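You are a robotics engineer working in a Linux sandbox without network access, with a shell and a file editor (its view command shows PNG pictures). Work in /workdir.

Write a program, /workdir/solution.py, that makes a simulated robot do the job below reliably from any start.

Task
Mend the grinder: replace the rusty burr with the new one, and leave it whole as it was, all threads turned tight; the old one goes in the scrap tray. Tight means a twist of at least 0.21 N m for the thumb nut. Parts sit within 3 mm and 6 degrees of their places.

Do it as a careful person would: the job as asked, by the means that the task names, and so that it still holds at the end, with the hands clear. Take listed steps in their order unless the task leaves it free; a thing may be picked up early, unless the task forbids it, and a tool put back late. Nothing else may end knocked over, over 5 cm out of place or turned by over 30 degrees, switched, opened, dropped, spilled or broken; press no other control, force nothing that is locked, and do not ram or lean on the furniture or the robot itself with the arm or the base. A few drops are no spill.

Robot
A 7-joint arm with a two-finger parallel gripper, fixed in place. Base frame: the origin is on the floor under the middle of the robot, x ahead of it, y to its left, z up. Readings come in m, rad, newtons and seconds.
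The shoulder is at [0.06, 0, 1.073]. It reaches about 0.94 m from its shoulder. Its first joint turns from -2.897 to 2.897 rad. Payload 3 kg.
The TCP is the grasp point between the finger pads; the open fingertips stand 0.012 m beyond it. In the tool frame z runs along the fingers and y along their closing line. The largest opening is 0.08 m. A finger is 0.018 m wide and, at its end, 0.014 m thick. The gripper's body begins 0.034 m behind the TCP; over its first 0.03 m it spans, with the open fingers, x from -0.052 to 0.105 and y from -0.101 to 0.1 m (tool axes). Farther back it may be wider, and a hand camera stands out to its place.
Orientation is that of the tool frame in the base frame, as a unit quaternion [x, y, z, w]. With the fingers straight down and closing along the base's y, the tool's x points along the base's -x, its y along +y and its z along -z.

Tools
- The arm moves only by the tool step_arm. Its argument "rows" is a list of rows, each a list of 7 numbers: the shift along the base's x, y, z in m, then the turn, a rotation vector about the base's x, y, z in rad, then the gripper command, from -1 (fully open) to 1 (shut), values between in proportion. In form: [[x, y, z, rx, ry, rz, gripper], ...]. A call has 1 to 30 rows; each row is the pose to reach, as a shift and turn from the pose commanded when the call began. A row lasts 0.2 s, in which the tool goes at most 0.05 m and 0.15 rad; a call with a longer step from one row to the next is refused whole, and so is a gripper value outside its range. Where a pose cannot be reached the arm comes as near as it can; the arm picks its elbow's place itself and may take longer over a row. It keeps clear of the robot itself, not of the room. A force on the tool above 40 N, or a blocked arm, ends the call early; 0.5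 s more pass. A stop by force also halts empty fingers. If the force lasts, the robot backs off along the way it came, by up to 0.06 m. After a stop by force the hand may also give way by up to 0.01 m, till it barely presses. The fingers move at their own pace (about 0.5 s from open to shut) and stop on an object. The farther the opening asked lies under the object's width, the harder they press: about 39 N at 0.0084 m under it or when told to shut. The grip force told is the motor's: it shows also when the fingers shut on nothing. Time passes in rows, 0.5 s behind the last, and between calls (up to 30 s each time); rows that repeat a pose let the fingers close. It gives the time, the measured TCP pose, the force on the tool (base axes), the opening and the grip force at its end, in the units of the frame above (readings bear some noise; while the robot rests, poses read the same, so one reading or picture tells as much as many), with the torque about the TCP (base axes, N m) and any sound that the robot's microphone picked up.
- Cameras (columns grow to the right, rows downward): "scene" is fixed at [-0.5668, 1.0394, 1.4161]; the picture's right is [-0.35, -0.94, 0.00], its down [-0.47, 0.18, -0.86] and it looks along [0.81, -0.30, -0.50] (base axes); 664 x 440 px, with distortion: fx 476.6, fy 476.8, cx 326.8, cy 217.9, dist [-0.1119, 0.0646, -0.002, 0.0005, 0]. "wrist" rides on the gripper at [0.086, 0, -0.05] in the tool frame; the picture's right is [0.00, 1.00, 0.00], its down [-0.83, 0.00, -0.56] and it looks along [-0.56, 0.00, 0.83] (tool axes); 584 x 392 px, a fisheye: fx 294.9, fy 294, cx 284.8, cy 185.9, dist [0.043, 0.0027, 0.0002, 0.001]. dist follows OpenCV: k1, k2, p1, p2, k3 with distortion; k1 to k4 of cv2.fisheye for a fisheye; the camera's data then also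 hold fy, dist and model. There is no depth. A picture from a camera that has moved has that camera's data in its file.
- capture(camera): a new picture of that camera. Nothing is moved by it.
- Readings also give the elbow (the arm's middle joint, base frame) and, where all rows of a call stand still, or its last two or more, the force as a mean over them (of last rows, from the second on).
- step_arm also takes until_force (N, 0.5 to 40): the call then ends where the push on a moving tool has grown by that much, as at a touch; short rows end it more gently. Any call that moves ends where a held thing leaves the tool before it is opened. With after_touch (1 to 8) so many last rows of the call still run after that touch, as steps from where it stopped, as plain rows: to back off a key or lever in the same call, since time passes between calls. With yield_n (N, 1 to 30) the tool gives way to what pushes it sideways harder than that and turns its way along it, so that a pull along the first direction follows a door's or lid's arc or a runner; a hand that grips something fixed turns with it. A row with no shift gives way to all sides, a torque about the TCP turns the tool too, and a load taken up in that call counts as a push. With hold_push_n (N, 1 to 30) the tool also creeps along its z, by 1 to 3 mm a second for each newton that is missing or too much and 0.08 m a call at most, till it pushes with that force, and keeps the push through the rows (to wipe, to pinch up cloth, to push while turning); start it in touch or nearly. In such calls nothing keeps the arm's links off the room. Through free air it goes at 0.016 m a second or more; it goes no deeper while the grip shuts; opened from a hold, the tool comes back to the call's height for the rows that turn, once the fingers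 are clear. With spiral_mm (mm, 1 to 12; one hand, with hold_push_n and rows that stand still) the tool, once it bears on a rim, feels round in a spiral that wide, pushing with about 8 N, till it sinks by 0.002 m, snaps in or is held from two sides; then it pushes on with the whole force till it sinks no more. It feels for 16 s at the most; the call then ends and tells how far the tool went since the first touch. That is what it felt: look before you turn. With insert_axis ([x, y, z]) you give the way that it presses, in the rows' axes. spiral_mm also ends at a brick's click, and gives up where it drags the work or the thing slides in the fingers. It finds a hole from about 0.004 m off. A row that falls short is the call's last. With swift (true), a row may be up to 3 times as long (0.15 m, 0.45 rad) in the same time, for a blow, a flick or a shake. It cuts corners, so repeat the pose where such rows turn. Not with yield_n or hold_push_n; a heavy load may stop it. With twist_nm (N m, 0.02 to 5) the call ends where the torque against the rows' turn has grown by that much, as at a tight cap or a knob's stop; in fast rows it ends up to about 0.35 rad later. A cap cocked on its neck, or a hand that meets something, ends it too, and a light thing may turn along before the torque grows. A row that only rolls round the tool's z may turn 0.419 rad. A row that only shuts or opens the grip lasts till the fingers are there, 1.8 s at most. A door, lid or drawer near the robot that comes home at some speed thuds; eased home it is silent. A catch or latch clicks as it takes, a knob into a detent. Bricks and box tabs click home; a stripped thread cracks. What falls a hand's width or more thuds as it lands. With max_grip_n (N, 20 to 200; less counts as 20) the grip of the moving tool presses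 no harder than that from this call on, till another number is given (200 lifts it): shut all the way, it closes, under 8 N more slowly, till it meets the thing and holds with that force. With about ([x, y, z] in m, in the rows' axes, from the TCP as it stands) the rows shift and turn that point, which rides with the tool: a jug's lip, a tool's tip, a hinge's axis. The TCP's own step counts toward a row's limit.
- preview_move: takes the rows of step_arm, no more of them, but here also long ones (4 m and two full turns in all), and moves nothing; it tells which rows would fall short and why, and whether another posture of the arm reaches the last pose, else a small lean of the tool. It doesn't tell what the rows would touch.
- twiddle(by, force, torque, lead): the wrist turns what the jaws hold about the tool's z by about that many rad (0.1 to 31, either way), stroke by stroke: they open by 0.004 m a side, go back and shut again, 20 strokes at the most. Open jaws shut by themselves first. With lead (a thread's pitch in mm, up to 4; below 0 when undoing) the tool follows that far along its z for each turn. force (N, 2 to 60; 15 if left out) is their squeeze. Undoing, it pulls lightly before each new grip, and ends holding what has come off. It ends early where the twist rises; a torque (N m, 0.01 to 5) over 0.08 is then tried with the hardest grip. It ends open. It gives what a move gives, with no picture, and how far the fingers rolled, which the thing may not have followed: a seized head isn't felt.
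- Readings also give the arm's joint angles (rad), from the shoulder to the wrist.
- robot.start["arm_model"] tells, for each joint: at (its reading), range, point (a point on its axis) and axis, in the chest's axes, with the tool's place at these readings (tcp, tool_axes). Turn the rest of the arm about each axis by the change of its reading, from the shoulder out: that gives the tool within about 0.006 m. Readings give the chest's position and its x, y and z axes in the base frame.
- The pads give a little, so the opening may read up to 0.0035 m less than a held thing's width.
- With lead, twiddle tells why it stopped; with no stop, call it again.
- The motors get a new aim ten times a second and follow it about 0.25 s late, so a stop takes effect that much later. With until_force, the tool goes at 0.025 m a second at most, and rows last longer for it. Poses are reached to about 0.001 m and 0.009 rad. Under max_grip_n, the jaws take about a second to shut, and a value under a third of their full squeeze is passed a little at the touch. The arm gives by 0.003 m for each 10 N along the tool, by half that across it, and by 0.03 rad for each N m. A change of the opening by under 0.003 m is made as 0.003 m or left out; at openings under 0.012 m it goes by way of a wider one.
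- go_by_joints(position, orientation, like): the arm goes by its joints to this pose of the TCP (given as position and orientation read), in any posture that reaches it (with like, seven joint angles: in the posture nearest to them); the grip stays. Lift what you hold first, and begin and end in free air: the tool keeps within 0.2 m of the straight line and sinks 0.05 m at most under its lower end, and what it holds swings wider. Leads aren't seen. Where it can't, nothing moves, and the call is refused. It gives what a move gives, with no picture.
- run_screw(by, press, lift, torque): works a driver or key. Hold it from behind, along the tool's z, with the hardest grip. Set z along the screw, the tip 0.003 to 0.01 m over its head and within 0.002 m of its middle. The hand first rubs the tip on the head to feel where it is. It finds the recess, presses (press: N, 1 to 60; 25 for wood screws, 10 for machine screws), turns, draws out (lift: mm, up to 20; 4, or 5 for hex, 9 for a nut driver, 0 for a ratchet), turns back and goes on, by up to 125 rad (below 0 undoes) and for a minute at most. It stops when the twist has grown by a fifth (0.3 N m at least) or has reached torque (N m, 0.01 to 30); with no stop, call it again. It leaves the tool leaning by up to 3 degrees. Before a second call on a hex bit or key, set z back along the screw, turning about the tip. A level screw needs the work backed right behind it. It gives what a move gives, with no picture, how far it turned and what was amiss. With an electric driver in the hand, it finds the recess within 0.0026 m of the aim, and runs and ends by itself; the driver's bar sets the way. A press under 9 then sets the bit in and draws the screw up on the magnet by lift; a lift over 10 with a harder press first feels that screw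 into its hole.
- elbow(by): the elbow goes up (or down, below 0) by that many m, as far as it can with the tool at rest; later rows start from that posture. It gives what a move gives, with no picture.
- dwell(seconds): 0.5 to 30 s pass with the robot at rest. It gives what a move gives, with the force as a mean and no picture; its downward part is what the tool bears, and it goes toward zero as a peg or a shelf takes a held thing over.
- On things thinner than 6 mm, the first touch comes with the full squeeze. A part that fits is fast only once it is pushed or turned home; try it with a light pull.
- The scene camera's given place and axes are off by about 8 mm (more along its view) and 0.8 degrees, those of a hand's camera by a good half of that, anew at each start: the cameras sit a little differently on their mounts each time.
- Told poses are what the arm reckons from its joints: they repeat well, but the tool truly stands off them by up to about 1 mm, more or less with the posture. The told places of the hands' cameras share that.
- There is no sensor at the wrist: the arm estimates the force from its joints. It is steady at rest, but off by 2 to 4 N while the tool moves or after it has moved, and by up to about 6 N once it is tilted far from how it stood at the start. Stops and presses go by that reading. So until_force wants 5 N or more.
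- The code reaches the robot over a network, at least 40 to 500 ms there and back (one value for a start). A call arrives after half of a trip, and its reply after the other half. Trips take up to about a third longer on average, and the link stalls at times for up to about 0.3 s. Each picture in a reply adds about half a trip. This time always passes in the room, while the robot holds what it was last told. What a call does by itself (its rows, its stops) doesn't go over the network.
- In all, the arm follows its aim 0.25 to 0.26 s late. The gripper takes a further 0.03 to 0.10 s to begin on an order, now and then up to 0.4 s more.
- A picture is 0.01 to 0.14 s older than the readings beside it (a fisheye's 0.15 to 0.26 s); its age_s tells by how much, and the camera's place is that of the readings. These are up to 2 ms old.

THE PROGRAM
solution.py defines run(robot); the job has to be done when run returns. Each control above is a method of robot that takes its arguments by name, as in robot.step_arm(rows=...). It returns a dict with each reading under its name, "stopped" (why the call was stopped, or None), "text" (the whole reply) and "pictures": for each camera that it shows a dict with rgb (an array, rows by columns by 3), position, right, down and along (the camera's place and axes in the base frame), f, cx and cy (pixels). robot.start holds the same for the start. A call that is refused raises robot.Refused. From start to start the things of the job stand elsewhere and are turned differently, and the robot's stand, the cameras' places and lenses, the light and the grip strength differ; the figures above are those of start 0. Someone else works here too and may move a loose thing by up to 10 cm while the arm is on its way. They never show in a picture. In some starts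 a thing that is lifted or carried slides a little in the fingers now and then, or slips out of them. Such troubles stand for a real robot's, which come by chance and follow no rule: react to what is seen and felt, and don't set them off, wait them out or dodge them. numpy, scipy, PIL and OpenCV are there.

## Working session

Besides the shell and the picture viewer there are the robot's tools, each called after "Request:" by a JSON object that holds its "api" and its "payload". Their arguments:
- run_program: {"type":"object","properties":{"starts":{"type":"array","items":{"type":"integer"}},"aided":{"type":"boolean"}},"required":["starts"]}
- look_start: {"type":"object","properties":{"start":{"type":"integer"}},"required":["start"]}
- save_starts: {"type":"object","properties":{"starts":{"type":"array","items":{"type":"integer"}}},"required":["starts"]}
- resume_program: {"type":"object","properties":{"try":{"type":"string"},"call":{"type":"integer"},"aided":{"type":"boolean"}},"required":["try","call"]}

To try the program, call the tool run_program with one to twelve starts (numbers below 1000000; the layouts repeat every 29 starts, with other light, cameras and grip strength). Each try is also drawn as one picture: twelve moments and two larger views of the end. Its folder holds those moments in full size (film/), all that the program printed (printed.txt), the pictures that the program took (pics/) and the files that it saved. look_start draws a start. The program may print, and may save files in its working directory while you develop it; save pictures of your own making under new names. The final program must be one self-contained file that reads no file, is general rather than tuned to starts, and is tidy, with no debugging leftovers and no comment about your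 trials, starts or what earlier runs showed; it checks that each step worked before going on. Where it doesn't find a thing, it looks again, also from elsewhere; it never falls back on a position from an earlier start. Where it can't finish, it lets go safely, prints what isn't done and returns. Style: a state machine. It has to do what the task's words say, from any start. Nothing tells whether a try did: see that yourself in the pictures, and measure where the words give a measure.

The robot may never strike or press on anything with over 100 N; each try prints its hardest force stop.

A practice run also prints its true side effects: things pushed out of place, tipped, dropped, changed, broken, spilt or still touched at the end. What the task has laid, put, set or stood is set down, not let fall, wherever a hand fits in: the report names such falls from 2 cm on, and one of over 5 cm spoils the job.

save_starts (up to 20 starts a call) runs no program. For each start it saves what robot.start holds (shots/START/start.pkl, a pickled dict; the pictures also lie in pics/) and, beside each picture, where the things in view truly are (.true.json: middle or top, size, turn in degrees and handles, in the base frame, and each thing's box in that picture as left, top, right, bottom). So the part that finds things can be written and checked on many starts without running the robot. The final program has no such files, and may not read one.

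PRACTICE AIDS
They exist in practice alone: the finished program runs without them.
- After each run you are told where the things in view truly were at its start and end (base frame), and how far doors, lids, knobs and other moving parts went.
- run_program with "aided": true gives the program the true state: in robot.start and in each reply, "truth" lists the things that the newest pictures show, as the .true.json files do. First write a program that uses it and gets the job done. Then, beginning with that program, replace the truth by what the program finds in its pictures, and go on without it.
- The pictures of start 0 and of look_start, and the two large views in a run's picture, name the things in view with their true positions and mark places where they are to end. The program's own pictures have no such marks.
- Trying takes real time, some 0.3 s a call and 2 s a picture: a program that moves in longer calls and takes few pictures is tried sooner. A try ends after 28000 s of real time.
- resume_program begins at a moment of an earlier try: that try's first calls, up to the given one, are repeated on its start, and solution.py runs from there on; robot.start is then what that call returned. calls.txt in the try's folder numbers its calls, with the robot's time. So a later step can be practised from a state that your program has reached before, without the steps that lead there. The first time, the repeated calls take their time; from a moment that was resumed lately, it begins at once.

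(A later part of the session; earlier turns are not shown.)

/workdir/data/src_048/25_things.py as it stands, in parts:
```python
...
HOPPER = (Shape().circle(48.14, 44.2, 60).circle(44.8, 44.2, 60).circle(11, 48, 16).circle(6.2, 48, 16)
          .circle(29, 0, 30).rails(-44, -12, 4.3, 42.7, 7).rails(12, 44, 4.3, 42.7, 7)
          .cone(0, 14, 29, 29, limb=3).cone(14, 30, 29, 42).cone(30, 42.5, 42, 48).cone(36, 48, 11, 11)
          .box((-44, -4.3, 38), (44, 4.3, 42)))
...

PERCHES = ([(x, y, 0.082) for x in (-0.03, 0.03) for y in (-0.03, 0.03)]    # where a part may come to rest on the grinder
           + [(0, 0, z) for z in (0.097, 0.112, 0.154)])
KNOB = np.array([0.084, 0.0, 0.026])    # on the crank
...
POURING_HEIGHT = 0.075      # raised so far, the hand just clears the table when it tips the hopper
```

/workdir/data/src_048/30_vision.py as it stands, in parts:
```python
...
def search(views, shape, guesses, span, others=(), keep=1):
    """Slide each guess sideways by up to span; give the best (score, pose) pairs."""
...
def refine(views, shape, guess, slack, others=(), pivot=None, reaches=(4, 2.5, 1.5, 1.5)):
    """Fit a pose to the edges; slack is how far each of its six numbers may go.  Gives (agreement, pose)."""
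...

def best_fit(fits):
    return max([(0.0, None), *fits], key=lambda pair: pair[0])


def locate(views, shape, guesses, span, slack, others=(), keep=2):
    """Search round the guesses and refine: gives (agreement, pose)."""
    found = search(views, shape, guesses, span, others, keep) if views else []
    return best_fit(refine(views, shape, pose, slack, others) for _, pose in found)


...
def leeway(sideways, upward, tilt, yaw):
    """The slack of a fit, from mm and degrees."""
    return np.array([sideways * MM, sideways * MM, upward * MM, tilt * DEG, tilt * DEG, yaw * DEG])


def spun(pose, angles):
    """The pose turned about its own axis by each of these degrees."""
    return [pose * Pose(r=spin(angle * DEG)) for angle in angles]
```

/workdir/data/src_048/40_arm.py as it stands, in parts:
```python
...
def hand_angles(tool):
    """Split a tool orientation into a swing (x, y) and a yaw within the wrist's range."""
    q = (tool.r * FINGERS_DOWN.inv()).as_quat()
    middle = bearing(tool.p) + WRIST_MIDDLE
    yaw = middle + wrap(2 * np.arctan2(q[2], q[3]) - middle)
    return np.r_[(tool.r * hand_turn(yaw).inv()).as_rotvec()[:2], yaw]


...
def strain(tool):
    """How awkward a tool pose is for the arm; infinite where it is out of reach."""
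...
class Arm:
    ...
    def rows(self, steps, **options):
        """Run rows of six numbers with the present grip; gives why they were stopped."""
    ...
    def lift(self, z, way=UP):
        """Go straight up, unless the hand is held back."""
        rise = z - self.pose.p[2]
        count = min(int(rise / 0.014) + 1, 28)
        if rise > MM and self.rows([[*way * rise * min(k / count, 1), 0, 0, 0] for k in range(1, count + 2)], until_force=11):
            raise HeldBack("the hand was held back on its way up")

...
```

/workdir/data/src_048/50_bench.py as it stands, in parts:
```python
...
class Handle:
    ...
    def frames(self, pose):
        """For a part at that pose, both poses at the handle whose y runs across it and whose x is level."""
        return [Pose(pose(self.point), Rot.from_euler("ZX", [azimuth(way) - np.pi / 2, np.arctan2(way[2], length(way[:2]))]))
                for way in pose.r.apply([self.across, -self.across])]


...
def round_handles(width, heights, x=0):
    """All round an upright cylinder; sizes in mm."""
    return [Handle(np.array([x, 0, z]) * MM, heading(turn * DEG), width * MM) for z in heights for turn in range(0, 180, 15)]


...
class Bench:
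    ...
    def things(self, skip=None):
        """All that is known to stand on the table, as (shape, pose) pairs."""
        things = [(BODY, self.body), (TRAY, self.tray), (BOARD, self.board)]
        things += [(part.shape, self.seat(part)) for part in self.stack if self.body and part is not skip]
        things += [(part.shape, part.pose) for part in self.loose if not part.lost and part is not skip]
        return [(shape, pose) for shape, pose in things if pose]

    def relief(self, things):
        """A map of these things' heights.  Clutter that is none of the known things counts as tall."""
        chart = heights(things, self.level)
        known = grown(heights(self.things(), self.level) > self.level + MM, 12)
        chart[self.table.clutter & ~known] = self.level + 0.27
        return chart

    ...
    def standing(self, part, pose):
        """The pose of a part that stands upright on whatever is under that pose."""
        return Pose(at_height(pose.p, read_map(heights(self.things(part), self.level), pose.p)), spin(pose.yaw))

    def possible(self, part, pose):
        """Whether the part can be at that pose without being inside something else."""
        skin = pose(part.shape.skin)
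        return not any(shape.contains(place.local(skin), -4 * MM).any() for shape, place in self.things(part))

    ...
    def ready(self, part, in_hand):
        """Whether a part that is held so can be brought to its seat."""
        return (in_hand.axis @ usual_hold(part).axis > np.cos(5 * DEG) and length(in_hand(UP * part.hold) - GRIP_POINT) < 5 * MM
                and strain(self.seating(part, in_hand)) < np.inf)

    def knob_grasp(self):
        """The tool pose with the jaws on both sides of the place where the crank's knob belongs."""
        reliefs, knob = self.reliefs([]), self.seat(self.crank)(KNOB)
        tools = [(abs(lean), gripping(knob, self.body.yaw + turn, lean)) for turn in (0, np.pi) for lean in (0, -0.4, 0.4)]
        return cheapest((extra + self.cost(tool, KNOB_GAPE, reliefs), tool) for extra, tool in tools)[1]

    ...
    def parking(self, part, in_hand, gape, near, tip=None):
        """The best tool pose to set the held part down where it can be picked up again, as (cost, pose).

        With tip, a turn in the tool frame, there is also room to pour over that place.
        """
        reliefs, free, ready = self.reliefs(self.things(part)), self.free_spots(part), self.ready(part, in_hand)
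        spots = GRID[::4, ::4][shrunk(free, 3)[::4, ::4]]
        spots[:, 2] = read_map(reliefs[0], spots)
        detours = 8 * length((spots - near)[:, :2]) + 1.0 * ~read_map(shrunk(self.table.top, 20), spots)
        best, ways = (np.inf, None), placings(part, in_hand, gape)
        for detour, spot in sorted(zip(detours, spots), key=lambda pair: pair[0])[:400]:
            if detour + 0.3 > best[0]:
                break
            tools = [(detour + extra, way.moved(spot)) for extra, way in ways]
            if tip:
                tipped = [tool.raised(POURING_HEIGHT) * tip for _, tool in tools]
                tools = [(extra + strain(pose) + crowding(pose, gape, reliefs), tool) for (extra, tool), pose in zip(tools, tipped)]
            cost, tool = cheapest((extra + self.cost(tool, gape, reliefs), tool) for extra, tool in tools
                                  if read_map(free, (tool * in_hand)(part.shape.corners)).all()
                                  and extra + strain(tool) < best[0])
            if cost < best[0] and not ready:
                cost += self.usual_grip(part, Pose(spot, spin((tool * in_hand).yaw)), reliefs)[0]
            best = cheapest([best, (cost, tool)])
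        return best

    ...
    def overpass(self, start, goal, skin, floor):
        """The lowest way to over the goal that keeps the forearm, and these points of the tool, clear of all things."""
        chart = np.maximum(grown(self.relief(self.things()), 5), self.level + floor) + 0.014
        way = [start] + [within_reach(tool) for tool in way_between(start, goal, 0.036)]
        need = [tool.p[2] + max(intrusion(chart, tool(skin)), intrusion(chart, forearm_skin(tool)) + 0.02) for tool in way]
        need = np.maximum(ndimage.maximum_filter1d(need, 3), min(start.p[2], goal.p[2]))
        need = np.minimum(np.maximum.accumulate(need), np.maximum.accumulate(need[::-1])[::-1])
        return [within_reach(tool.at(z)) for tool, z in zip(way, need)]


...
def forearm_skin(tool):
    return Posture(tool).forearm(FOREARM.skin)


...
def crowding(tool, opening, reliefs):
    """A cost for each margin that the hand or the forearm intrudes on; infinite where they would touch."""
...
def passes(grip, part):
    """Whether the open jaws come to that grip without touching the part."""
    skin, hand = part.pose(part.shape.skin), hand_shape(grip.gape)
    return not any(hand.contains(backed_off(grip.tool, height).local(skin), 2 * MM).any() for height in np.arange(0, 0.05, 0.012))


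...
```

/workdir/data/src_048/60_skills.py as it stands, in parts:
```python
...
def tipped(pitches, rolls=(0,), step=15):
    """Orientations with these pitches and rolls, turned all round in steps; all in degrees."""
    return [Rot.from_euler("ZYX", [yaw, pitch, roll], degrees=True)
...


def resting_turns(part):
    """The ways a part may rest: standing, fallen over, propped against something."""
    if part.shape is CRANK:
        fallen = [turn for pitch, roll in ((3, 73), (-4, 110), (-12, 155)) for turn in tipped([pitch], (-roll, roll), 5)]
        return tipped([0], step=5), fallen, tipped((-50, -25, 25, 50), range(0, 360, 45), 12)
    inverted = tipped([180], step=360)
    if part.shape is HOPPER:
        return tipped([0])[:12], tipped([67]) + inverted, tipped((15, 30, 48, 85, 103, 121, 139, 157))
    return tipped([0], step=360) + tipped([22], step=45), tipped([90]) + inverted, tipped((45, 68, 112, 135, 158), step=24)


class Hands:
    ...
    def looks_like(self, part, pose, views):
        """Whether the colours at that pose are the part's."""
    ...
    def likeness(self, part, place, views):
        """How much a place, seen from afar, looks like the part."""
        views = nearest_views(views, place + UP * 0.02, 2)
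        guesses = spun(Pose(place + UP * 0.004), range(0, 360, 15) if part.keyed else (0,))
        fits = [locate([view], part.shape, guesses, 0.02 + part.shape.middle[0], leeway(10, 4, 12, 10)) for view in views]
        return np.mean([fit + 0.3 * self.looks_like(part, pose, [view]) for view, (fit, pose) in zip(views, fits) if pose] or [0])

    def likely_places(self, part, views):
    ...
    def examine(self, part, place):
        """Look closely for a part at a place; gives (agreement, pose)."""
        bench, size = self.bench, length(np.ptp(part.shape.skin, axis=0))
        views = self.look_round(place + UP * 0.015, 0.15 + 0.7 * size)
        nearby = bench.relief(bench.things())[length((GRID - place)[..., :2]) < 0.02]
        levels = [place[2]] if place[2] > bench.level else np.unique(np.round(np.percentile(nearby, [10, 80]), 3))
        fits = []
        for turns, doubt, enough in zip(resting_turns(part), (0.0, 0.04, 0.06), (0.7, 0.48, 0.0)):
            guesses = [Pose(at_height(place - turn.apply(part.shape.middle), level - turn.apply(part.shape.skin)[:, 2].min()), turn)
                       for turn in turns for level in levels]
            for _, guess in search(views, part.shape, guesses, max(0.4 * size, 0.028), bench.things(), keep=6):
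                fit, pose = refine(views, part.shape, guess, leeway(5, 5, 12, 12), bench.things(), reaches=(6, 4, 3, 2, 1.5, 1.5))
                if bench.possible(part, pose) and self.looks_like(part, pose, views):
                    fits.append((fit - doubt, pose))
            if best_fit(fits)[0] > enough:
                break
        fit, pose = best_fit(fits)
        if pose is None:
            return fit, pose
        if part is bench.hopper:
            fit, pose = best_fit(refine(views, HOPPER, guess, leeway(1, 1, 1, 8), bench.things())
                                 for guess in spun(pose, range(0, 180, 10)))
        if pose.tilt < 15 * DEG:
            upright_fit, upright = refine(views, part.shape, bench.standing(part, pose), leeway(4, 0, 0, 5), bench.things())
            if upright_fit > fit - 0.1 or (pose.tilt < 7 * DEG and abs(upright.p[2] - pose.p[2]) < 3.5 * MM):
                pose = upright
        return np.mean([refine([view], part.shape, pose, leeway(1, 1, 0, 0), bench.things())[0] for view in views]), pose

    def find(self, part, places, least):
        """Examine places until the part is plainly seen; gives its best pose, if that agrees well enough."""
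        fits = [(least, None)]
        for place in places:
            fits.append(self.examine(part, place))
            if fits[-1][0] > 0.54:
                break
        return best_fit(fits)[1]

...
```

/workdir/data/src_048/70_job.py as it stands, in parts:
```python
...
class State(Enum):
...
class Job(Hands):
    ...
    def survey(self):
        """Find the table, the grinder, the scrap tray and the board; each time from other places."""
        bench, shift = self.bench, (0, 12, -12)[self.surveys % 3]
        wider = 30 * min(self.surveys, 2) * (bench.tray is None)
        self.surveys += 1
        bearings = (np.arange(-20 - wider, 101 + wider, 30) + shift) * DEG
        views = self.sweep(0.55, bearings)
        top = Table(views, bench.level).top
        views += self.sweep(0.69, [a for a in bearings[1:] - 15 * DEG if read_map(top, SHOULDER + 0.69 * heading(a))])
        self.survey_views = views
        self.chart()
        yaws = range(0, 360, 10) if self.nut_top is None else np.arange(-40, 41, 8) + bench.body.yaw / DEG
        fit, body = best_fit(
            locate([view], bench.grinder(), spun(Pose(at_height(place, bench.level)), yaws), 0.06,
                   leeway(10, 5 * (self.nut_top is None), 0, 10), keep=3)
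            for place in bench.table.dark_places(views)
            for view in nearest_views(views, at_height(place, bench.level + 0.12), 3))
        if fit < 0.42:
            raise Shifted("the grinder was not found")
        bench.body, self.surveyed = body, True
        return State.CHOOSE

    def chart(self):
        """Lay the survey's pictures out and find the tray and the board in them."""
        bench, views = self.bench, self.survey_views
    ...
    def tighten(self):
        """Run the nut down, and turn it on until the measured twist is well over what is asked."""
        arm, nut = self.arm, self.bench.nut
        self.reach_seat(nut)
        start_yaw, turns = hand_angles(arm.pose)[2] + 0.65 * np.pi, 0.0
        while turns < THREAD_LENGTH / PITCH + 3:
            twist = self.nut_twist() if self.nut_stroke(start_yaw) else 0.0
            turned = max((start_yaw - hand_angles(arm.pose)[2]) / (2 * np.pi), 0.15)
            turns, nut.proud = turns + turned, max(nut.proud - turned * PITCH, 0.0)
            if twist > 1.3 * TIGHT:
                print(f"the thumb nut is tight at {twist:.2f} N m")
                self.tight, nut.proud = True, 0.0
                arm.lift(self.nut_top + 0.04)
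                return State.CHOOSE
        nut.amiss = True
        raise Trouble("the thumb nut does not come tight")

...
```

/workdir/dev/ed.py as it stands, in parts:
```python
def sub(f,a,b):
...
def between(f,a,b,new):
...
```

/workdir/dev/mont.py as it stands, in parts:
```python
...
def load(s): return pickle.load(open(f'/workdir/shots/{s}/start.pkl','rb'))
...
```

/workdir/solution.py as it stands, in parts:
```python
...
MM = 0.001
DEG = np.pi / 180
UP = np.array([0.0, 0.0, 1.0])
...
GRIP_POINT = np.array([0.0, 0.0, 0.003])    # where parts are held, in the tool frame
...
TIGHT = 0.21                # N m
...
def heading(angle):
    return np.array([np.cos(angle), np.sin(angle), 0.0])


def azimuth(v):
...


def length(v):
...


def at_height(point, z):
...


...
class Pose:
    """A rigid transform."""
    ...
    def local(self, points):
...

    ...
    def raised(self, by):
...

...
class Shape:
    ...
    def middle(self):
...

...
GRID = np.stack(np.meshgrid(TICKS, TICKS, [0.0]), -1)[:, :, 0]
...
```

```bash
cd /workdir && python3 - <<'E'
import sys; sys.path.insert(0,'dev')
from ed import *
sub('src/25_things.py','''PERCHES = ([(x, y, 0.082) for x in (-0.03, 0.03) for y in (-0.03, 0.03)]    # where a part may come to rest on the grinder
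''','''# where a dropped part may come to rest on the grinder
PERCHES = ([(x, y, 0.082) for x in (-0.03, 0.03) for y in (-0.03, 0.03)]
''')
sub('src/40_arm.py','''        if rise > MM and self.rows([[*way * rise * min(k / count, 1), 0, 0, 0] for k in range(1, count + 2)], until_force=11):
''','''        steps = [[*way * rise * min(k / count, 1), 0, 0, 0] for k in range(1, count + 2)]
        if self.rows(steps, until_force=11):
''')
sub('src/40_arm.py','''        count = min(int(rise / 0.014) + 1, 28)
''','''        if rise <= MM:
            return
        count = min(int(rise / 0.014) + 1, 28)
''')
f='src/50_bench.py'
sub(f,'''        return [Pose(pose(self.point), Rot.from_euler("ZX", [azimuth(way) - np.pi / 2, np.arctan2(way[2], length(way[:2]))]))
                for way in pose.r.apply([self.across, -self.across])]
''','''        turns = [Rot.from_euler("ZX", [azimuth(way) - np.pi / 2, np.arctan2(way[2], length(way[:2]))])
                 for way in pose.r.apply([self.across, -self.across])]
        return [Pose(pose(self.point), turn) for turn in turns]
''')
sub(f,'''heading(turn * DEG), width * MM) for z in heights for turn in range(0, 180, 15)]''','''heading(turn * DEG), width * MM)
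            for z in heights for turn in range(0, 180, 15)]''')
sub(f,'''np.cos(5 * DEG) and length(in_hand(UP * part.hold) - GRIP_POINT) < 5 * MM
''','''np.cos(5 * DEG)
                and length(in_hand(UP * part.hold) - GRIP_POINT) < 5 * MM
''')
sub(f,'''self.body.yaw + turn, lean)) for turn in (0, np.pi) for lean in (0, -0.4, 0.4)]''','''self.body.yaw + turn, lean))
                 for turn in (0, np.pi) for lean in (0, -0.4, 0.4)]''')
sub(f,'''                tipped = [tool.raised(POURING_HEIGHT) * tip for _, tool in tools]
                tools = [(extra + strain(pose) + crowding(pose, gape, reliefs), tool) for (extra, tool), pose in zip(tools, tipped)]
''','''                pouring = [tool.raised(POURING_HEIGHT) * tip for _, tool in tools]
                tools = [(extra + strain(pose) + crowding(pose, gape, reliefs), tool)
                         for (extra, tool), pose in zip(tools, pouring)]
''')
sub(f,'''forearm_skin(tool)) + 0.02) for tool in way]''','''forearm_skin(tool)) + 0.02)
                for tool in way]''')
sub(f,'''.local(skin), 2 * MM).any() for height in np.arange(0, 0.05, 0.012))''','''.local(skin), 2 * MM).any()
                   for height in np.arange(0, 0.05, 0.012))''')
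f='src/60_skills.py'
sub(f,'''(-12, 155)) for turn in tipped([pitch], (-roll, roll), 5)]''','''(-12, 155))
                  for turn in tipped([pitch], (-roll, roll), 5)]''')
sub(f,'''    return tipped([0], step=360) + tipped([22], step=45), tipped([90]) + inverted, tipped((45, 68, 112, 135, 158), step=24)
''','''    standing = tipped([0], step=360) + tipped([22], step=45)
    return standing, tipped([90]) + inverted, tipped((45, 68, 112, 135, 158), step=24)


def resting_pose(shape, turn, place):
    """The pose of a shape that is turned so and rests on a place."""
    return Pose(at_height(place - turn.apply(shape.middle), place[2] - turn.apply(shape.skin)[:, 2].min()), turn)
''')
sub(f,'''        fits = [locate([view], part.shape, guesses, 0.02 + part.shape.middle[0], leeway(10, 4, 12, 10)) for view in views]
        return np.mean([fit + 0.3 * self.looks_like(part, pose, [view]) for view, (fit, pose) in zip(views, fits) if pose] or [0])
''','''        scores = []
        for view in views:
            fit, pose = locate([view], part.shape, guesses, 0.02 + part.shape.middle[0], leeway(10, 4, 12, 10))
            scores.append(fit + 0.3 * self.looks_like(part, pose, [view]))
        return np.mean(scores or [0])
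''')
between(f,'''        nearby = bench.relief(bench.things())''','''    def find(self''','''        others, fits = bench.things(), []
        nearby = bench.relief(others)[length((GRID - place)[..., :2]) < 0.02]
        levels = [place[2]] if place[2] > bench.level else np.unique(np.round(np.percentile(nearby, [10, 80]), 3))
        for turns, doubt, enough in zip(resting_turns(part), (0.0, 0.04, 0.06), (0.7, 0.48, 0.0)):
            guesses = [resting_pose(part.shape, turn, at_height(place, level)) for turn in turns for level in levels]
            for _, guess in search(views, part.shape, guesses, max(0.4 * size, 0.028), others, keep=6):
                fit, pose = refine(views, part.shape, guess, leeway(5, 5, 12, 12), others,
                                   reaches=(6, 4, 3, 2, 1.5, 1.5))
                if bench.possible(part, pose) and self.looks_like(part, pose, views):
                    fits.append((fit - doubt, pose))
            if best_fit(fits)[0] > enough:
                break
        fit, pose = best_fit(fits)
        if pose is None:
            return fit, pose
        if part is bench.hopper:
            fit, pose = best_fit(refine(views, HOPPER, guess, leeway(1, 1, 1, 8), others)
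                                 for guess in spun(pose, range(0, 180, 10)))
        if pose.tilt < 15 * DEG:
            upright_fit, upright = refine(views, part.shape, bench.standing(part, pose), leeway(4, 0, 0, 5), others)
            if upright_fit > fit - 0.1 or (pose.tilt < 7 * DEG and abs(upright.p[2] - pose.p[2]) < 3.5 * MM):
                pose = upright
        return np.mean([refine([view], part.shape, pose, leeway(1, 1, 0, 0), others)[0] for view in views]), pose

''')
sub('src/30_vision.py','''def best_fit(fits):
    return max([(0.0, None), *fits], key=lambda pair: pair[0])''','''def best_fit(fits):
    """The best (agreement, pose) pair; the pose is None if there is none."""
    return max([*fits, (0.0, None)], key=lambda pair: pair[0])''')
f='src/70_job.py'
sub(f,'''        start_yaw, turns = hand_angles(arm.pose)[2] + 0.65 * np.pi, 0.0
''','''        start_yaw, turns, firmest = hand_angles(arm.pose)[2] + 0.65 * np.pi, 0.0, 0.0
''')
sub(f,'''            if twist > 1.3 * TIGHT:
''','''            if twist > 1.55 * TIGHT or min(twist, firmest) > 1.25 * TIGHT:
''')
sub(f,'''                return State.CHOOSE
        nut.amiss = True
''','''                return State.CHOOSE
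            firmest = max(firmest, twist)
        nut.amiss = True
''')
sub(f,'''"""Run the nut down, and turn it on until the measured twist is well over what is asked."""''','''"""Run the nut down until its twist is well over what is asked; a narrow margin has to be measured twice."""''')
E
./mk.sh; awk 'length>120{print FILENAME": "FNR": "length": "$0}' solution.py; grep -n -B3 -A1 '^# ---' solution.py | head -80; grep -n "open(\|truth\|pickle\|import\|start " solution.py
```

```text
1954 solution.py
38-TIGHT = 0.21                # N m
39-
40-
41:# ---------------------------------------------------------------- geometry
42-
--
122-        return azimuth(self.m[:, 0])
123-
124-
125:# ------------------------------------------------------------------ shapes
126-
--
294-POURING_HEIGHT = 0.075      # raised so far, the hand just clears the table when it tips the hopper
295-
296-
297:# ------------------------------------------------------------------ vision
298-
--
548-    return [pose * Pose(r=spin(angle * DEG)) for angle in angles]
549-
550-
551:# ------------------------------------------------------------------- table
552-
--
662-    return (red < 0.45) & (blue > -0.7)
663-
664-
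665:# --------------------------------------------------------------------- arm
666-
--
867-        self.call("go_by_joints", position=tool.p.tolist(), orientation=tool.r.as_quat().tolist(),
868-                  like=[float(angle) for angle in Posture(tool).joints])
869-
870:# ------------------------------------------------------------- the workplace
871-
--
1259-        ways += [(cost, Pose(r=spin(yaw)) * Pose(-foot, turn)) for yaw in np.arange(16) * np.pi / 8]
1260-    return ways
1261-
1262:# ------------------------------------------------------------------ skills
1263-
--
1556-                           for guess in spun(bench.seat(crank), (-7, -3.5, 0, 3.5)))
1557-        return wrap(pose.yaw - body.yaw)
1558-
1559:# --------------------------------------------------------------------- job
1560-
7:from dataclasses import dataclass
8:from enum import Enum, auto
9:from functools import cached_property, lru_cache
10:from typing import Callable
12:import cv2
13:import numpy as np
14:from scipy import ndimage
15:from scipy.spatial import ConvexHull
16:from scipy.spatial.transform import Rotation as Rot
75:    return Rot.from_rotvec(normal / max(length(normal), 1e-12) * np.arctan2(length(normal), start @ end))
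148:        return self._edge(start + along * way, np.tile(way / length(way), (count, 1)))
234:                points.append(start + (np.arange(count)[:, None] + 0.5) / count * way)
```

```bash
cd /workdir && for f in src/50_bench.py src/60_skills.py src/70_job.py; do sed -i '1i\\' $f; done; ./mk.sh; grep -n -B3 '^# ---' solution.py | tail -15; cp -r src data/src_049
```

```text
1957 solution.py
--
868-                  like=[float(angle) for angle in Posture(tool).joints])
869-
870-
871:# ------------------------------------------------------------- the workplace
--
1261-    return ways
1262-
1263-
1264:# ------------------------------------------------------------------ skills
--
1559-        return wrap(pose.yaw - body.yaw)
1560-
1561-
1562:# --------------------------------------------------------------------- job
```

Request:
{"api": "run_program", "payload": {"starts": [106,107,108,109,110,111,112,113,114,115]}}

```text
start 106: the program ran to its end; ended at 928 s after 461 calls; force stops 0; side effects: none; picture: runs/049_start106/film.png
truly, at the start (base frame, m): hand grinder body middle [0.364, 0.54, 0.81], turned -70.0 degrees; new burr middle [0.379, 0.378, 0.735], turned 104.0 degrees; ring burr middle [0.364, 0.54, 0.82], turned -70.0 degrees; bean hopper middle [0.364, 0.54, 0.852], turned -70.0 degrees; grinder crank middle [0.379, 0.499, 0.895], turned -70.0 degrees; thumb nut middle [0.364, 0.54, 0.898], turned -70.0 degrees; mill scrap top [0.214, 0.652, 0.724], turned -61.0 degrees
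truly, at the end (base frame, m): hand grinder body middle [0.364, 0.54, 0.81], turned -70.0 degrees; new burr middle [0.364, 0.541, 0.819], turned -121.0 degrees; ring burr middle [0.364, 0.54, 0.82], turned 50.0 degrees; bean hopper middle [0.364, 0.541, 0.852], turned -69.0 degrees; grinder crank middle [0.378, 0.5, 0.895], turned -71.0 degrees; thumb nut middle [0.364, 0.54, 0.898], turned -2.0 degrees; rusty burr middle [0.207, 0.649, 0.739], turned 27.0 degrees; mill scrap top [0.214, 0.652, 0.724], turned -61.0 degrees; scrap tray middle [0.214, 0.652, 0.734], turned -61.0 degrees
pick_up: the crank is not where it was
the thumb nut is tight at 0.36 N m
the grinder is mended, and the rusty burr is in the scrap tray

start 107: the program ran to its end; ended at 923 s after 445 calls; force stops 0; side effects: none; picture: runs/049_start107/film.png
truly, at the start (base frame, m): hand grinder body middle [0.408, 0.603, 0.81], turned -23.0 degrees; new burr middle [0.593, 0.339, 0.743], turned -83.0 degrees; ring burr middle [0.408, 0.603, 0.82], turned -23.0 degrees; bean hopper middle [0.408, 0.603, 0.852], turned -23.0 degrees; grinder crank middle [0.448, 0.587, 0.895], turned -23.0 degrees; thumb nut middle [0.408, 0.603, 0.898], turned -23.0 degrees; rusty burr middle [0.408, 0.603, 0.819], turned -23.0 degrees; mill scrap top [0.255, 0.817, 0.724], turned -26.0 degrees
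truly, at the end (base frame, m): hand grinder body middle [0.407, 0.604, 0.81], turned -23.0 degrees; ring burr middle [0.407, 0.603, 0.82], turned -24.0 degrees; bean hopper middle [0.407, 0.604, 0.852], turned -22.0 degrees; grinder crank middle [0.447, 0.587, 0.895], turned -24.0 degrees; thumb nut middle [0.407, 0.604, 0.898], turned 36.0 degrees; rusty burr middle [0.253, 0.815, 0.739], turned 49.0 degrees; mill scrap top [0.255, 0.817, 0.724], turned -26.0 degrees
the thumb nut is tight at 0.39 N m
the grinder is mended, and the rusty burr is in the scrap tray

start 108: the program ran to its end; ended at 1153 s after 487 calls; force stops 0; side effects: none; picture: runs/049_start108/film.png
truly, at the start (base frame, m): hand grinder body middle [0.502, 0.586, 0.81], turned 24.0 degrees; new burr middle [0.575, 0.484, 0.735], turned -76.0 degrees; ring burr middle [0.502, 0.586, 0.82], turned 24.0 degrees; bean hopper middle [0.502, 0.586, 0.852], turned 24.0 degrees; grinder crank middle [0.541, 0.603, 0.895], turned 24.0 degrees; thumb nut middle [0.502, 0.586, 0.898], turned 24.0 degrees; mill scrap top [0.325, 0.663, 0.724], turned -69.0 degrees; scrap tray middle [0.325, 0.663, 0.734], turned -69.0 degrees
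truly, at the end (base frame, m): hand grinder body middle [0.502, 0.586, 0.81], turned 24.0 degrees; ring burr middle [0.502, 0.586, 0.82], turned 37.0 degrees; bean hopper middle [0.502, 0.586, 0.852], turned 25.0 degrees; grinder crank middle [0.541, 0.603, 0.895], turned 23.0 degrees; thumb nut middle [0.502, 0.586, 0.898], turned 89.0 degrees; rusty burr middle [0.322, 0.664, 0.739], turned 39.0 degrees; mill scrap top [0.325, 0.663, 0.724], turned -69.0 degrees
fit: the ring burr has slipped out of the fingers
the thumb nut is tight at 0.54 N m
the grinder is mended, and the rusty burr is in the scrap tray

start 109: the program ran to its end; ended at 862 s after 406 calls; force stops 0; side effects: none; picture: runs/049_start109/film.png
truly, at the start (base frame, m): hand grinder body middle [0.317, 0.541, 0.81], turned -7.0 degrees; new burr middle [0.373, 0.418, 0.735], turned 76.0 degrees; ring burr middle [0.317, 0.541, 0.82], turned -7.0 degrees; bean hopper middle [0.317, 0.541, 0.852], turned -7.0 degrees; grinder crank middle [0.359, 0.536, 0.895], turned -7.0 degrees; thumb nut middle [0.317, 0.541, 0.898], turned -7.0 degrees; mill scrap top [0.16, 0.728, 0.724], turned -31.0 degrees
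truly, at the end (base frame, m): hand grinder body middle [0.316, 0.542, 0.81], turned -7.0 degrees; new burr middle [0.316, 0.542, 0.819], turned -159.0 degrees; ring burr middle [0.316, 0.543, 0.82], turned -7.0 degrees; bean hopper middle [0.316, 0.542, 0.852], turned -8.0 degrees; grinder crank middle [0.358, 0.535, 0.895], turned -9.0 degrees; thumb nut middle [0.316, 0.542, 0.898], turned -118.0 degrees; rusty burr middle [0.158, 0.727, 0.739], turned 109.0 degrees; mill scrap top [0.16, 0.728, 0.724], turned -31.0 degrees
the thumb nut is tight at 0.35 N m
the grinder is mended, and the rusty burr is in the scrap tray

start 110: the program ran to its end; ended at 953 s after 432 calls; force stops 0; side effects: none; picture: runs/049_start110/film.png
truly, at the start (base frame, m): hand grinder body middle [0.245, 0.576, 0.81], turned -77.0 degrees; new burr middle [0.478, 0.514, 0.743], turned -9.0 degrees; ring burr middle [0.245, 0.576, 0.82], turned -77.0 degrees; bean hopper middle [0.245, 0.576, 0.852], turned -77.0 degrees; grinder crank middle [0.255, 0.534, 0.895], turned -77.0 degrees; thumb nut middle [0.245, 0.576, 0.898], turned -77.0 degrees; rusty burr middle [0.245, 0.576, 0.819], turned -77.0 degrees; mill scrap top [0.064, 0.71, 0.724], turned -68.0 degrees
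truly, at the end (base frame, m): hand grinder body middle [0.245, 0.576, 0.81], turned -76.0 degrees; new burr middle [0.245, 0.577, 0.819], turned 138.0 degrees; ring burr middle [0.245, 0.576, 0.82], turned -78.0 degrees; bean hopper middle [0.246, 0.577, 0.852], turned -76.0 degrees; grinder crank middle [0.255, 0.534, 0.895], turned -77.0 degrees; thumb nut middle [0.245, 0.576, 0.898], turned -15.0 degrees; rusty burr middle [0.064, 0.711, 0.739], turned 9.0 degrees; mill scrap top [0.064, 0.71, 0.724], turned -68.0 degrees
the thumb nut is tight at 0.39 N m
the grinder is mended, and the rusty burr is in the scrap tray

start 111: the program ran to its end; ended at 837 s after 410 calls; force stops 0; side effects: none; picture: runs/049_start111/film.png
truly, at the start (base frame, m): hand grinder body middle [0.428, 0.625, 0.81], turned -47.0 degrees; new burr middle [0.516, 0.352, 0.743], turned 168.0 degrees; ring burr middle [0.428, 0.625, 0.82], turned -47.0 degrees; bean hopper middle [0.428, 0.625, 0.852], turned -47.0 degrees; grinder crank middle [0.458, 0.594, 0.895], turned -47.0 degrees; thumb nut middle [0.428, 0.625, 0.898], turned -47.0 degrees; mill scrap top [0.189, 0.74, 0.724], turned -80.0 degrees
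truly, at the end (base frame, m): hand grinder body middle [0.428, 0.626, 0.81], turned -47.0 degrees; ring burr middle [0.428, 0.627, 0.82], turned -46.0 degrees; bean hopper middle [0.428, 0.627, 0.852], turned -47.0 degrees; grinder crank middle [0.456, 0.595, 0.895], turned -48.0 degrees; thumb nut middle [0.428, 0.626, 0.898], turned -2.0 degrees; rusty burr middle [0.185, 0.74, 0.739], turned -16.0 degrees; mill scrap top [0.189, 0.74, 0.724], turned -80.0 degrees
the thumb nut is tight at 0.35 N m
the grinder is mended, and the rusty burr is in the scrap tray

start 112: the program ran to its end; ended at 1005 s after 501 calls; force stops 0; side effects: none; picture: runs/049_start112/film.png
truly, at the start (base frame, m): hand grinder body middle [0.272, 0.659, 0.81], turned -37.0 degrees; new burr middle [0.13, 0.712, 0.735], turned 108.0 degrees; ring burr middle [0.272, 0.659, 0.82], turned -37.0 degrees; bean hopper middle [0.272, 0.659, 0.852], turned -37.0 degrees; grinder crank middle [0.306, 0.633, 0.895], turned -37.0 degrees; thumb nut middle [0.272, 0.659, 0.898], turned -37.0 degrees; rusty burr middle [0.272, 0.659, 0.819], turned -37.0 degrees; mill scrap top [0.023, 0.775, 0.724], turned -39.0 degrees
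truly, at the end (base frame, m): hand grinder body middle [0.272, 0.659, 0.81], turned -37.0 degrees; new burr middle [0.272, 0.659, 0.819], turned 90.0 degrees; ring burr middle [0.272, 0.66, 0.82], turned -35.0 degrees; bean hopper middle [0.272, 0.659, 0.852], turned -37.0 degrees; grinder crank middle [0.305, 0.632, 0.895], turned -39.0 degrees; thumb nut middle [0.272, 0.659, 0.898], turned -177.0 degrees; rusty burr middle [0.021, 0.772, 0.739], turned 25.0 degrees; mill scrap top [0.023, 0.775, 0.724], turned -39.0 degrees
fit: the crank has slipped out of the fingers
set_aside: the crank has slipped out of the fingers
the thumb nut is tight at 0.42 N m
the grinder is mended, and the rusty burr is in the scrap tray

start 113: the program ran to its end; ended at 886 s after 408 calls; force stops 0; side effects: none; picture: runs/049_start113/film.png
truly, at the start (base frame, m): hand grinder body middle [0.398, 0.419, 0.81], turned 30.0 degrees; new burr middle [0.604, 0.439, 0.74], turned 122.0 degrees; ring burr middle [0.398, 0.419, 0.82], turned 30.0 degrees; bean hopper middle [0.398, 0.419, 0.852], turned 30.0 degrees; grinder crank middle [0.435, 0.441, 0.895], turned 30.0 degrees; thumb nut middle [0.398, 0.419, 0.898], turned 30.0 degrees; rusty burr middle [0.398, 0.419, 0.819], turned 30.0 degrees; mill scrap top [0.301, 0.635, 0.724], turned -24.0 degrees
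truly, at the end (base frame, m): hand grinder body middle [0.397, 0.42, 0.81], turned 29.0 degrees; new burr middle [0.397, 0.421, 0.819], turned -139.0 degrees; ring burr middle [0.398, 0.421, 0.82], turned 30.0 degrees; bean hopper middle [0.397, 0.42, 0.852], turned 31.0 degrees; grinder crank middle [0.435, 0.441, 0.895], turned 28.0 degrees; thumb nut middle [0.397, 0.42, 0.898], turned 95.0 degrees; rusty burr middle [0.301, 0.636, 0.739], turned 68.0 degrees; mill scrap top [0.301, 0.635, 0.724], turned -24.0 degrees; scrap tray middle [0.301, 0.635, 0.734], turned -24.0 degrees
the thumb nut is tight at 0.36 N m
the grinder is mended, and the rusty burr is in the scrap tray

start 114: the program ran to its end; ended at 956 s after 410 calls; force stops 0; side effects: none; picture: runs/049_start114/film.png
truly, at the start (base frame, m): hand grinder body middle [0.581, 0.154, 0.81], turned -63.0 degrees; new burr middle [0.775, 0.236, 0.735], turned 70.0 degrees; ring burr middle [0.581, 0.154, 0.82], turned -63.0 degrees; bean hopper middle [0.581, 0.154, 0.852], turned -63.0 degrees; grinder crank middle [0.6, 0.115, 0.895], turned -63.0 degrees; thumb nut middle [0.581, 0.154, 0.898], turned -63.0 degrees; mill scrap top [0.607, 0.353, 0.724], turned -96.0 degrees; grinder parts board middle [0.689, -0.158, 0.73], turned -104.0 degrees
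truly, at the end (base frame, m): hand grinder body middle [0.58, 0.154, 0.81], turned -63.0 degrees; new burr middle [0.581, 0.154, 0.819], turned -34.0 degrees; ring burr middle [0.581, 0.154, 0.82], turned -60.0 degrees; bean hopper middle [0.581, 0.154, 0.852], turned -64.0 degrees; grinder crank middle [0.6, 0.116, 0.895], turned -63.0 degrees; thumb nut middle [0.58, 0.154, 0.898], turned 28.0 degrees; rusty burr middle [0.606, 0.353, 0.739], turned 78.0 degrees; mill scrap top [0.607, 0.353, 0.724], turned -96.0 degrees; scrap tray middle [0.607, 0.353, 0.734], turned -96.0 degrees
the thumb nut is tight at 0.46 N m
the grinder is mended, and the rusty burr is in the scrap tray

start 115: the program ran to its end; ended at 8 s after 19 calls; force stops 0; side effects: none; picture: runs/049_start115/film.png
truly, at the start (base frame, m): hand grinder body middle [0.352, 0.741, 0.81], turned 30.0 degrees; new burr middle [0.503, 0.579, 0.743], turned -155.0 degrees; ring burr middle [0.352, 0.741, 0.82], turned 30.0 degrees; bean hopper middle [0.352, 0.741, 0.852], turned 30.0 degrees; grinder crank middle [0.389, 0.763, 0.895], turned 30.0 degrees; thumb nut middle [0.352, 0.741, 0.898], turned 30.0 degrees; rusty burr middle [0.352, 0.741, 0.819], turned 30.0 degrees; mill scrap top [0.082, 0.762, 0.724], turned -63.0 degrees
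truly, at the end (base frame, m): hand grinder body middle [0.352, 0.741, 0.81], turned 30.0 degrees; new burr middle [0.503, 0.579, 0.743], turned -155.0 degrees; ring burr middle [0.352, 0.741, 0.82], turned 30.0 degrees; bean hopper middle [0.352, 0.741, 0.852], turned 30.0 degrees; grinder crank middle [0.389, 0.763, 0.895], turned 30.0 degrees; thumb nut middle [0.352, 0.741, 0.898], turned 30.0 degrees; rusty burr middle [0.352, 0.741, 0.819], turned 30.0 degrees; mill scrap top [0.082, 0.762, 0.724], turned -63.0 degrees
survey: the arm did not arrive (out of reach)
recover: go_by_joints was refused: it found no way there; nothing moved
recover: go_by_joints was refused: it found no way there; nothing moved
recover: go_by_joints was refused: it found no way there; nothing moved
recover: go_by_joints was refused: it found no way there; nothing moved
recover: go_by_joints was refused: it found no way there; nothing moved
recover: go_by_joints was refused: it found no way there; nothing moved
recover: go_by_joints was refused: it found no way there; nothing moved
recover: go_by_joints was refused: it found no way there; nothing moved
recover: go_by_joints was refused: it found no way there; nothing moved
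recover: go_by_joints was refused: it found no way there; nothing moved
recover: go_by_joints was refused: it found no way there; nothing moved
recover: go_by_joints was refused: it found no way there; nothing moved
recover: go_by_joints was refused: it found no way there; nothing moved
recover: go_by_joints was refused: it found no way there; nothing moved
recover: go_by_joints was refused: it found no way there; nothing moved
recover: go_by_joints was refused: it found no way there; nothing moved
give up: go_by_joints was refused: it found no way there; nothing moved
not done: fit the new burr, fit the ring burr, fit the hopper, fit the crank, fit the thumb nut, put the rusty burr in the scrap tray, tighten the thumb nut
```

```bash
cd /workdir && head -c 2500 runs/049_start115/calls.txt; ls runs/049_start115 runs/049_start115/film shots
```

```text
1 3.8 s step_arm
2 7.8 s step_arm
runs/049_start115:
calls.txt
film
film.png
pics
printed.txt
solution.py

runs/049_start115/film:
00_0s.png
01_0s.png
02_0s.png
03_5s.png
04_5s.png
05_5s.png
06_5s.png
07_5s.png
08_5s.png
09_8s.png
10_8s.png
11_8s.png

shots:
0
1
10
11
12
13
14
15
16
17
18
19
2
20
21
22
23
24
25
26
27
28
3
4
5
6
7
8
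9
```

View /workdir/runs/049_start115/film.png

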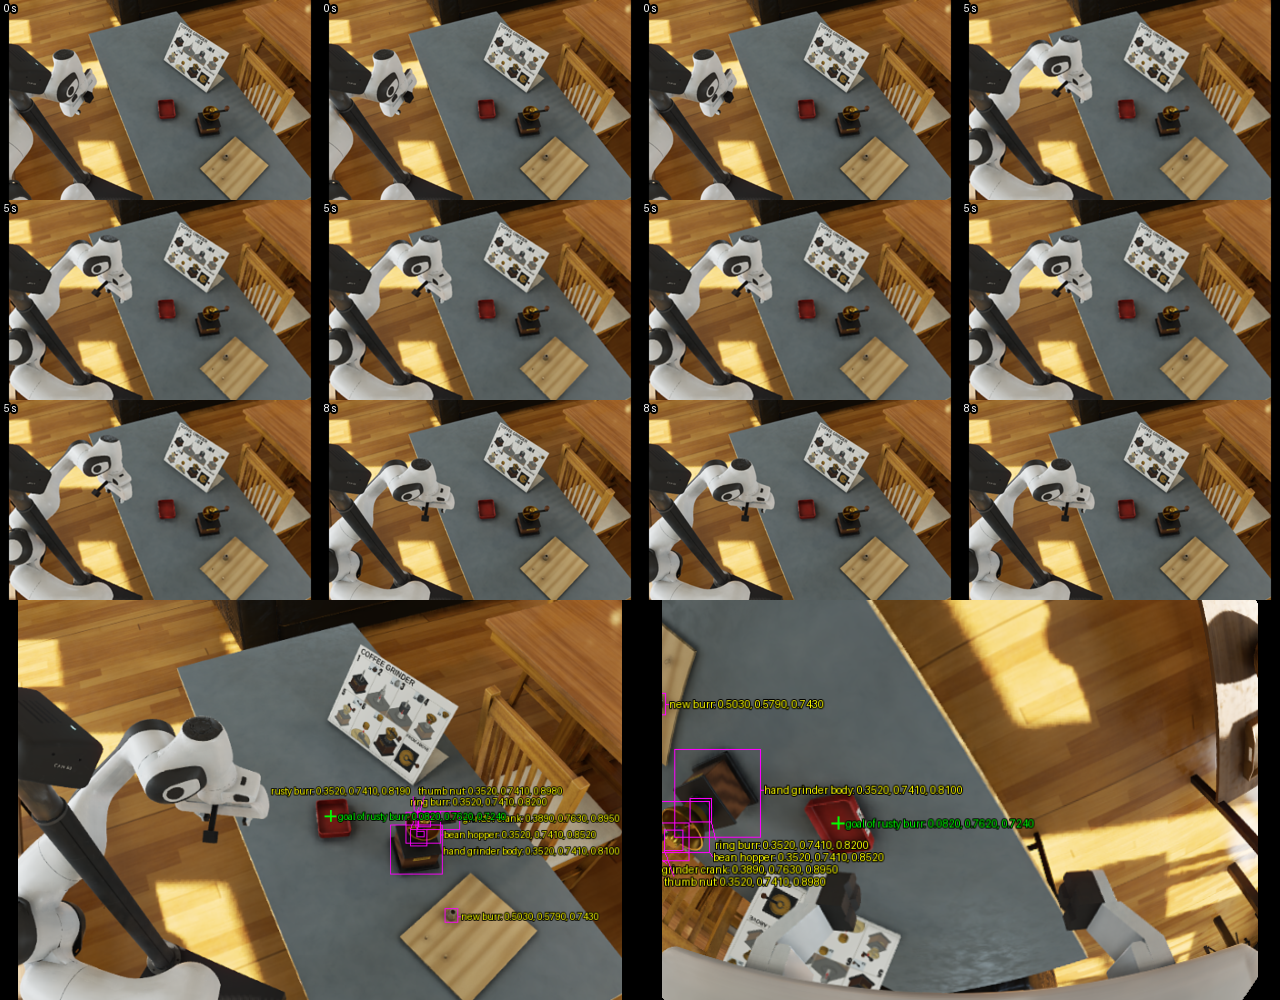

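Request:
{"api": "save_starts", "payload": {"starts": [115,86,57]}}

```text
shots/115: start.pkl, pics/000_scene.true.json, pics/000_wrist.true.json
shots/86: start.pkl, pics/000_scene.true.json, pics/000_wrist.true.json
shots/57: start.pkl, pics/000_scene.true.json, pics/000_wrist.true.json
```

```bash
cd /workdir && python3 - <<'E'
import pickle,numpy as np,os
np.set_printoptions(precision=3,suppress=True,linewidth=200)
for s in sorted(map(int,os.listdir('shots'))):
    d=pickle.load(open(f'shots/{s}/start.pkl','rb'))
    print(s,np.array(d['position']),np.array(d['orientation']),np.array(d['joint angles']),np.array(d['chest position']),np.array(d['elbow']))
d=pickle.load(open(f'shots/115/start.pkl','rb'))
print(d.keys()); print(d['arm_model']); print(d['text'][:1500])
d=pickle.load(open(f'shots/86/start.pkl','rb'))
print(d['arm_model'])
E
```

```text
0 [0.053 0.391 1.146] [0. 1. 0. 0.] [ 1.152 -0.571  0.361  2.395  0.201  1.293  1.405] [-0.     0.     1.073] [-0.01  -0.085  1.381]
1 [0.403 0.27  1.081] [0.001 1.    0.    0.   ] [ 0.632 -0.342  0.033  2.409  0.014  1.077  0.658] [-0.     0.     1.073] [ 0.035 -0.015  1.398]
2 [0.37  0.166 1.068] [0. 1. 0. 0.] [ 0.489 -0.618  0.002  2.669  0.     1.091  0.49 ] [-0.    -0.     1.073] [-0.042 -0.054  1.378]
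3 [0.319 0.46  1.076] [0. 1. 0. 0.] [ 1.033 -0.061  0.024  2.128  0.002  1.075  1.056] [-0.    -0.     1.073] [0.09  0.055 1.393]
4 [0.126 0.383 1.145] [ 0.     1.     0.    -0.001] [ 1.349 -0.538  0.042  2.407  0.024  1.271  1.379] [-0.    -0.     1.073] [ 0.037 -0.088  1.387]
5 [0.434 0.202 1.109] [0.    1.    0.    0.001] [ 0.492 -0.401  0.002  2.388  0.     1.154  0.496] [-0.     0.     1.073] [ 0.018 -0.022  1.396]
6 [0.049 0.479 1.114] [-0.001  1.     0.     0.001] [ 1.009 -0.276  0.541  2.217  0.15   1.168  1.471] [-0.     0.     1.073] [0.014 0.007 1.396]
7 [0.039 0.484 1.111] [ 0.     1.     0.    -0.003] [ 0.89  -0.284  0.667  2.208  0.195  1.168  1.459] [ 0.    -0.     1.073] [0.004 0.012 1.395]
8 [0.396 0.106 1.083] [0. 1. 0. 0.] [ 0.3   -0.625  0.005  2.632  0.003  1.134  0.304] [0.    0.    1.073] [-0.053 -0.035  1.378]
9 [ 0.378 -0.305  1.074] [0. 1. 0. 0.] [ 0.106 -0.473 -0.799  2.396 -0.374  1.117 -0.464] [-0.     0.     1.073] [-0.026 -0.069  1.38 ]
10 [0.337 0.387 1.096] [0. 1. 0. 0.] [ 0.946 -0.234  0.002  2.265  0.002  1.108  0.948] [ 0.    -0.     1.073] [0.064 0.006 1.4  ]
11 [0.411 0.193 1.139] [-0.002  1.     0.     0.   ] [ 0.482 -0.496  0.019  2.393  0.009  1.244  0.492] [-0.     0.     1.073] [-0.01  -0.035  1.39 ]
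12 [0.322 0.205 1.155] [0. 1. 0. 0.] [ 0.791 -0.73  -0.098  2.513 -0.068  1.356  0.733] [-0.    -0.     1.073] [-0.039 -0.112  1.363]
13 [0.389 0.131 1.061] [ 0.001  1.     0.    -0.001] [ 0.443 -0.6   -0.063  2.67  -0.04   1.072  0.412] [ 0.    -0.     1.073] [-0.038 -0.052  1.38 ]
14 [0.277 0.474 1.053] [ 0.     1.    -0.001  0.   ] [ 1.134 -0.059  0.009  2.189  0.     1.012  1.141] [0.    0.    1.073] [0.086 0.058 1.393]
15 [0.352 0.435 1.082] [0. 1. 0. 0.] [ 0.972 -0.077  0.007  2.133  0.     1.086  0.979] [0.    0.    1.073] [0.092 0.048 1.394]
16 [0.426 0.231 1.054] [ 0.001  1.     0.001 -0.003] [ 0.532 -0.323  0.026  2.466  0.016  1.004  0.552] [ 0.    -0.     1.073] [ 0.04  -0.009  1.399]
17 [0.239 0.504 1.158] [0.001 1.    0.001 0.   ] [ 1.213 -0.086  0.016  1.944  0.002  1.281  1.229] [0.    0.    1.073] [0.078 0.052 1.395]
18 [-0.081  0.383  1.135] [0. 1. 0. 0.] [ 1.681 -0.483  0.209  2.382  0.103  1.236  1.834] [-0.    -0.     1.073] [ 0.051 -0.077  1.39 ]
19 [0.026 0.397 1.085] [0. 1. 0. 0.] [ 1.126 -0.534  0.48   2.501  0.264  1.136  1.436] [ 0.    -0.     1.073] [-0.016 -0.072  1.382]
20 [0.385 0.233 1.111] [0. 1. 0. 0.] [ 0.6   -0.482  0.019  2.452  0.01   1.171  0.613] [ 0.    -0.     1.073] [-0.001 -0.04   1.391]
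21 [0.013 0.485 1.115] [ 0.     1.     0.001 -0.002] [ 0.712 -0.342  0.867  2.185  0.283  1.196  1.447] [-0.     0.     1.073] [-0.023  0.011  1.389]
22 [0.172 0.36  1.128] [-0.001  1.     0.     0.   ] [ 1.227 -0.571  0.037  2.477  0.021  1.236  1.25 ] [-0.    -0.     1.073] [ 0.023 -0.094  1.384]
23 [-0.093  0.483  1.139] [0.    1.    0.001 0.   ] [ 1.002 -0.246  0.805  2.079  0.187  1.239  1.731] [ 0.    -0.     1.073] [-0.002  0.014  1.393]
24 [0.283 0.459 1.125] [0. 1. 0. 0.] [ 1.114 -0.148  0.005  2.1    0.     1.19   1.119] [0.    0.    1.073] [0.075 0.032 1.398]
25 [0.374 0.309 1.073] [-0.003  1.    -0.003  0.002] [ 0.74  -0.319  0.037  2.41   0.005  1.052  0.768] [0.    0.    1.073] [ 0.043 -0.012  1.399]
26 [0.003 0.514 1.143] [-0.001  1.     0.001 -0.001] [ 0.604 -0.258  0.988  2.032  0.227  1.26   1.504] [-0.     0.     1.073] [-0.009  0.036  1.39 ]
27 [0.393 0.119 1.09 ] [0. 1. 0. 0.] [ 0.333 -0.628  0.009  2.616  0.005  1.152  0.339] [-0.     0.     1.073] [-0.052 -0.038  1.377]
28 [0.258 0.403 1.151] [0. 1. 0. 0.] [ 1.311 -0.351 -0.173  2.231 -0.063  1.258  1.168] [-0.     0.     1.073] [ 0.065 -0.035  1.398]
57 [0.456 0.206 1.057] [0.001 1.    0.001 0.001] [ 0.466 -0.288  0.012  2.424  0.005  1.004  0.476] [0.    0.    1.073] [ 0.05  -0.004  1.399]
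86 [0.289 0.479 1.138] [0. 1. 0. 0.] [ 1.122 -0.089  0.003  2.     0.     1.23   1.126] [0.    0.    1.073] [0.083 0.049 1.395]
115 [-0.16   0.378  1.161] [0. 1. 0. 0.] [ 1.023 -0.649  0.853  2.215  0.48   1.41   1.679] [-0.    -0.     1.073] [-0.07  -0.094  1.357]
dict_keys(['stopped', 'text', 't', 'position', 'orientation', 'wrist_force', 'wrist_torque', 'opening', 'finger_force', 'joint angles', 'elbow', 'chest position', 'chest axes', 'pictures', 'arm_model'])
{'at': [1.02224, -0.64996, 0.85312, 2.2143, 0.48066, 1.41058, 1.67848], 'range': [[-2.86234, 2.86234], [-1.72788, 1.72788], [-2.86234, 2.86234], [0.10472, 3.03687], [-2.86234, 2.86234], [-0.57596, 3.12414], [-3.64774, 2.07694]], 'point': [[0.06, 0.0, 0.0], [0.06, 0.0, 0.0], [-0.0397, -0.1632, 0.2516], [-0.0702, -0.0939, 0.2844], [-0.1502, 0.2905, 0.2955], [-0.1502, 0.2905, 0.2955], [-0.1598, 0.378, 0.1885]], 'axis': [[0.0, 0.0, 1.0], [-0.8533, 0.5215, 0.0], [-0.3156, -0.5164, 0.7961], [-0.8739, -0.1688, -0.4559], [-0.1065, 0.9815, -0.1593], [-0.9942, -0.1077, 0.0007], [-0.0008, 0.0002, -1.0]], 'slides': [False, False, False, False, False, False, False], 'tcp': [-0.1599, 0.378, 0.0885], 'tool_axes': [[-1.0, -0.0003, 0.0008], [-0.0003, 1.0, 0.0002], [-0.0008, 0.0002, -1.0]]}
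t: 0.0
position: [-0.1597, 0.378, 1.1613]
orientation: [0.0, 1.0, 0.0, 0.0]
wrist_force: [0.0, 0.0, 0.0]
wrist_torque: [0.0, 0.0, 0.0]
opening: 0.0799
finger_force: 0.1
joint angles: [1.023, -0.649, 0.853, 2.215, 0.48, 1.41, 1.679]
elbow: [-0.0701, -0.0938, 1.3569]
chest position: [-0.0001, -0.0, 1.0729]
chest axes: [[1.0, -0.0003, 0.0], [0.0003, 1.0, 0.0], [0.0, 0.0, 1.0]]
{'at': [1.12242, -0.08954, 0.00262, 2.0005, -0.00017, 1.23133, 1.12504], 'range': [[-2.86234, 2.86234], [-1.72788, 1.72788], [-2.86234, 2.86234], [0.10472, 3.03687], [-2.86234, 2.86234], [-0.57596, 3.12414], [-3.64774, 2.07694]], 'point': [[0.06, 0.0, 0.0], [0.06, 0.0, 0.0], [0.0478, -0.0255, 0.3147], [0.0832, 0.0487, 0.3221], [0.2511, 0.4001, 0.2717], [0.2511, 0.4001, 0.2717], [0.2891, 0.4795, 0.1647]], 'axis': [[0.0, 0.0, 1.0], [-0.9011, 0.4335, 0.0], [-0.0387, -0.0805, 0.996], [-0.9023, 0.4312, -0.0002], [0.4065, 0.8505, -0.3337], [-0.9023, 0.4311, -0.0003], [0.0, -0.0008, -1.0]], 'slides': [False, False, False, False, False, False, False], 'tcp': [0.2891, 0.4794, 0.0647], 'tool_axes': [[-1.0, -0.0001, 0.0], [-0.0001, 1.0, -0.0008], [0.0, -0.0008, -1.0]]}
```

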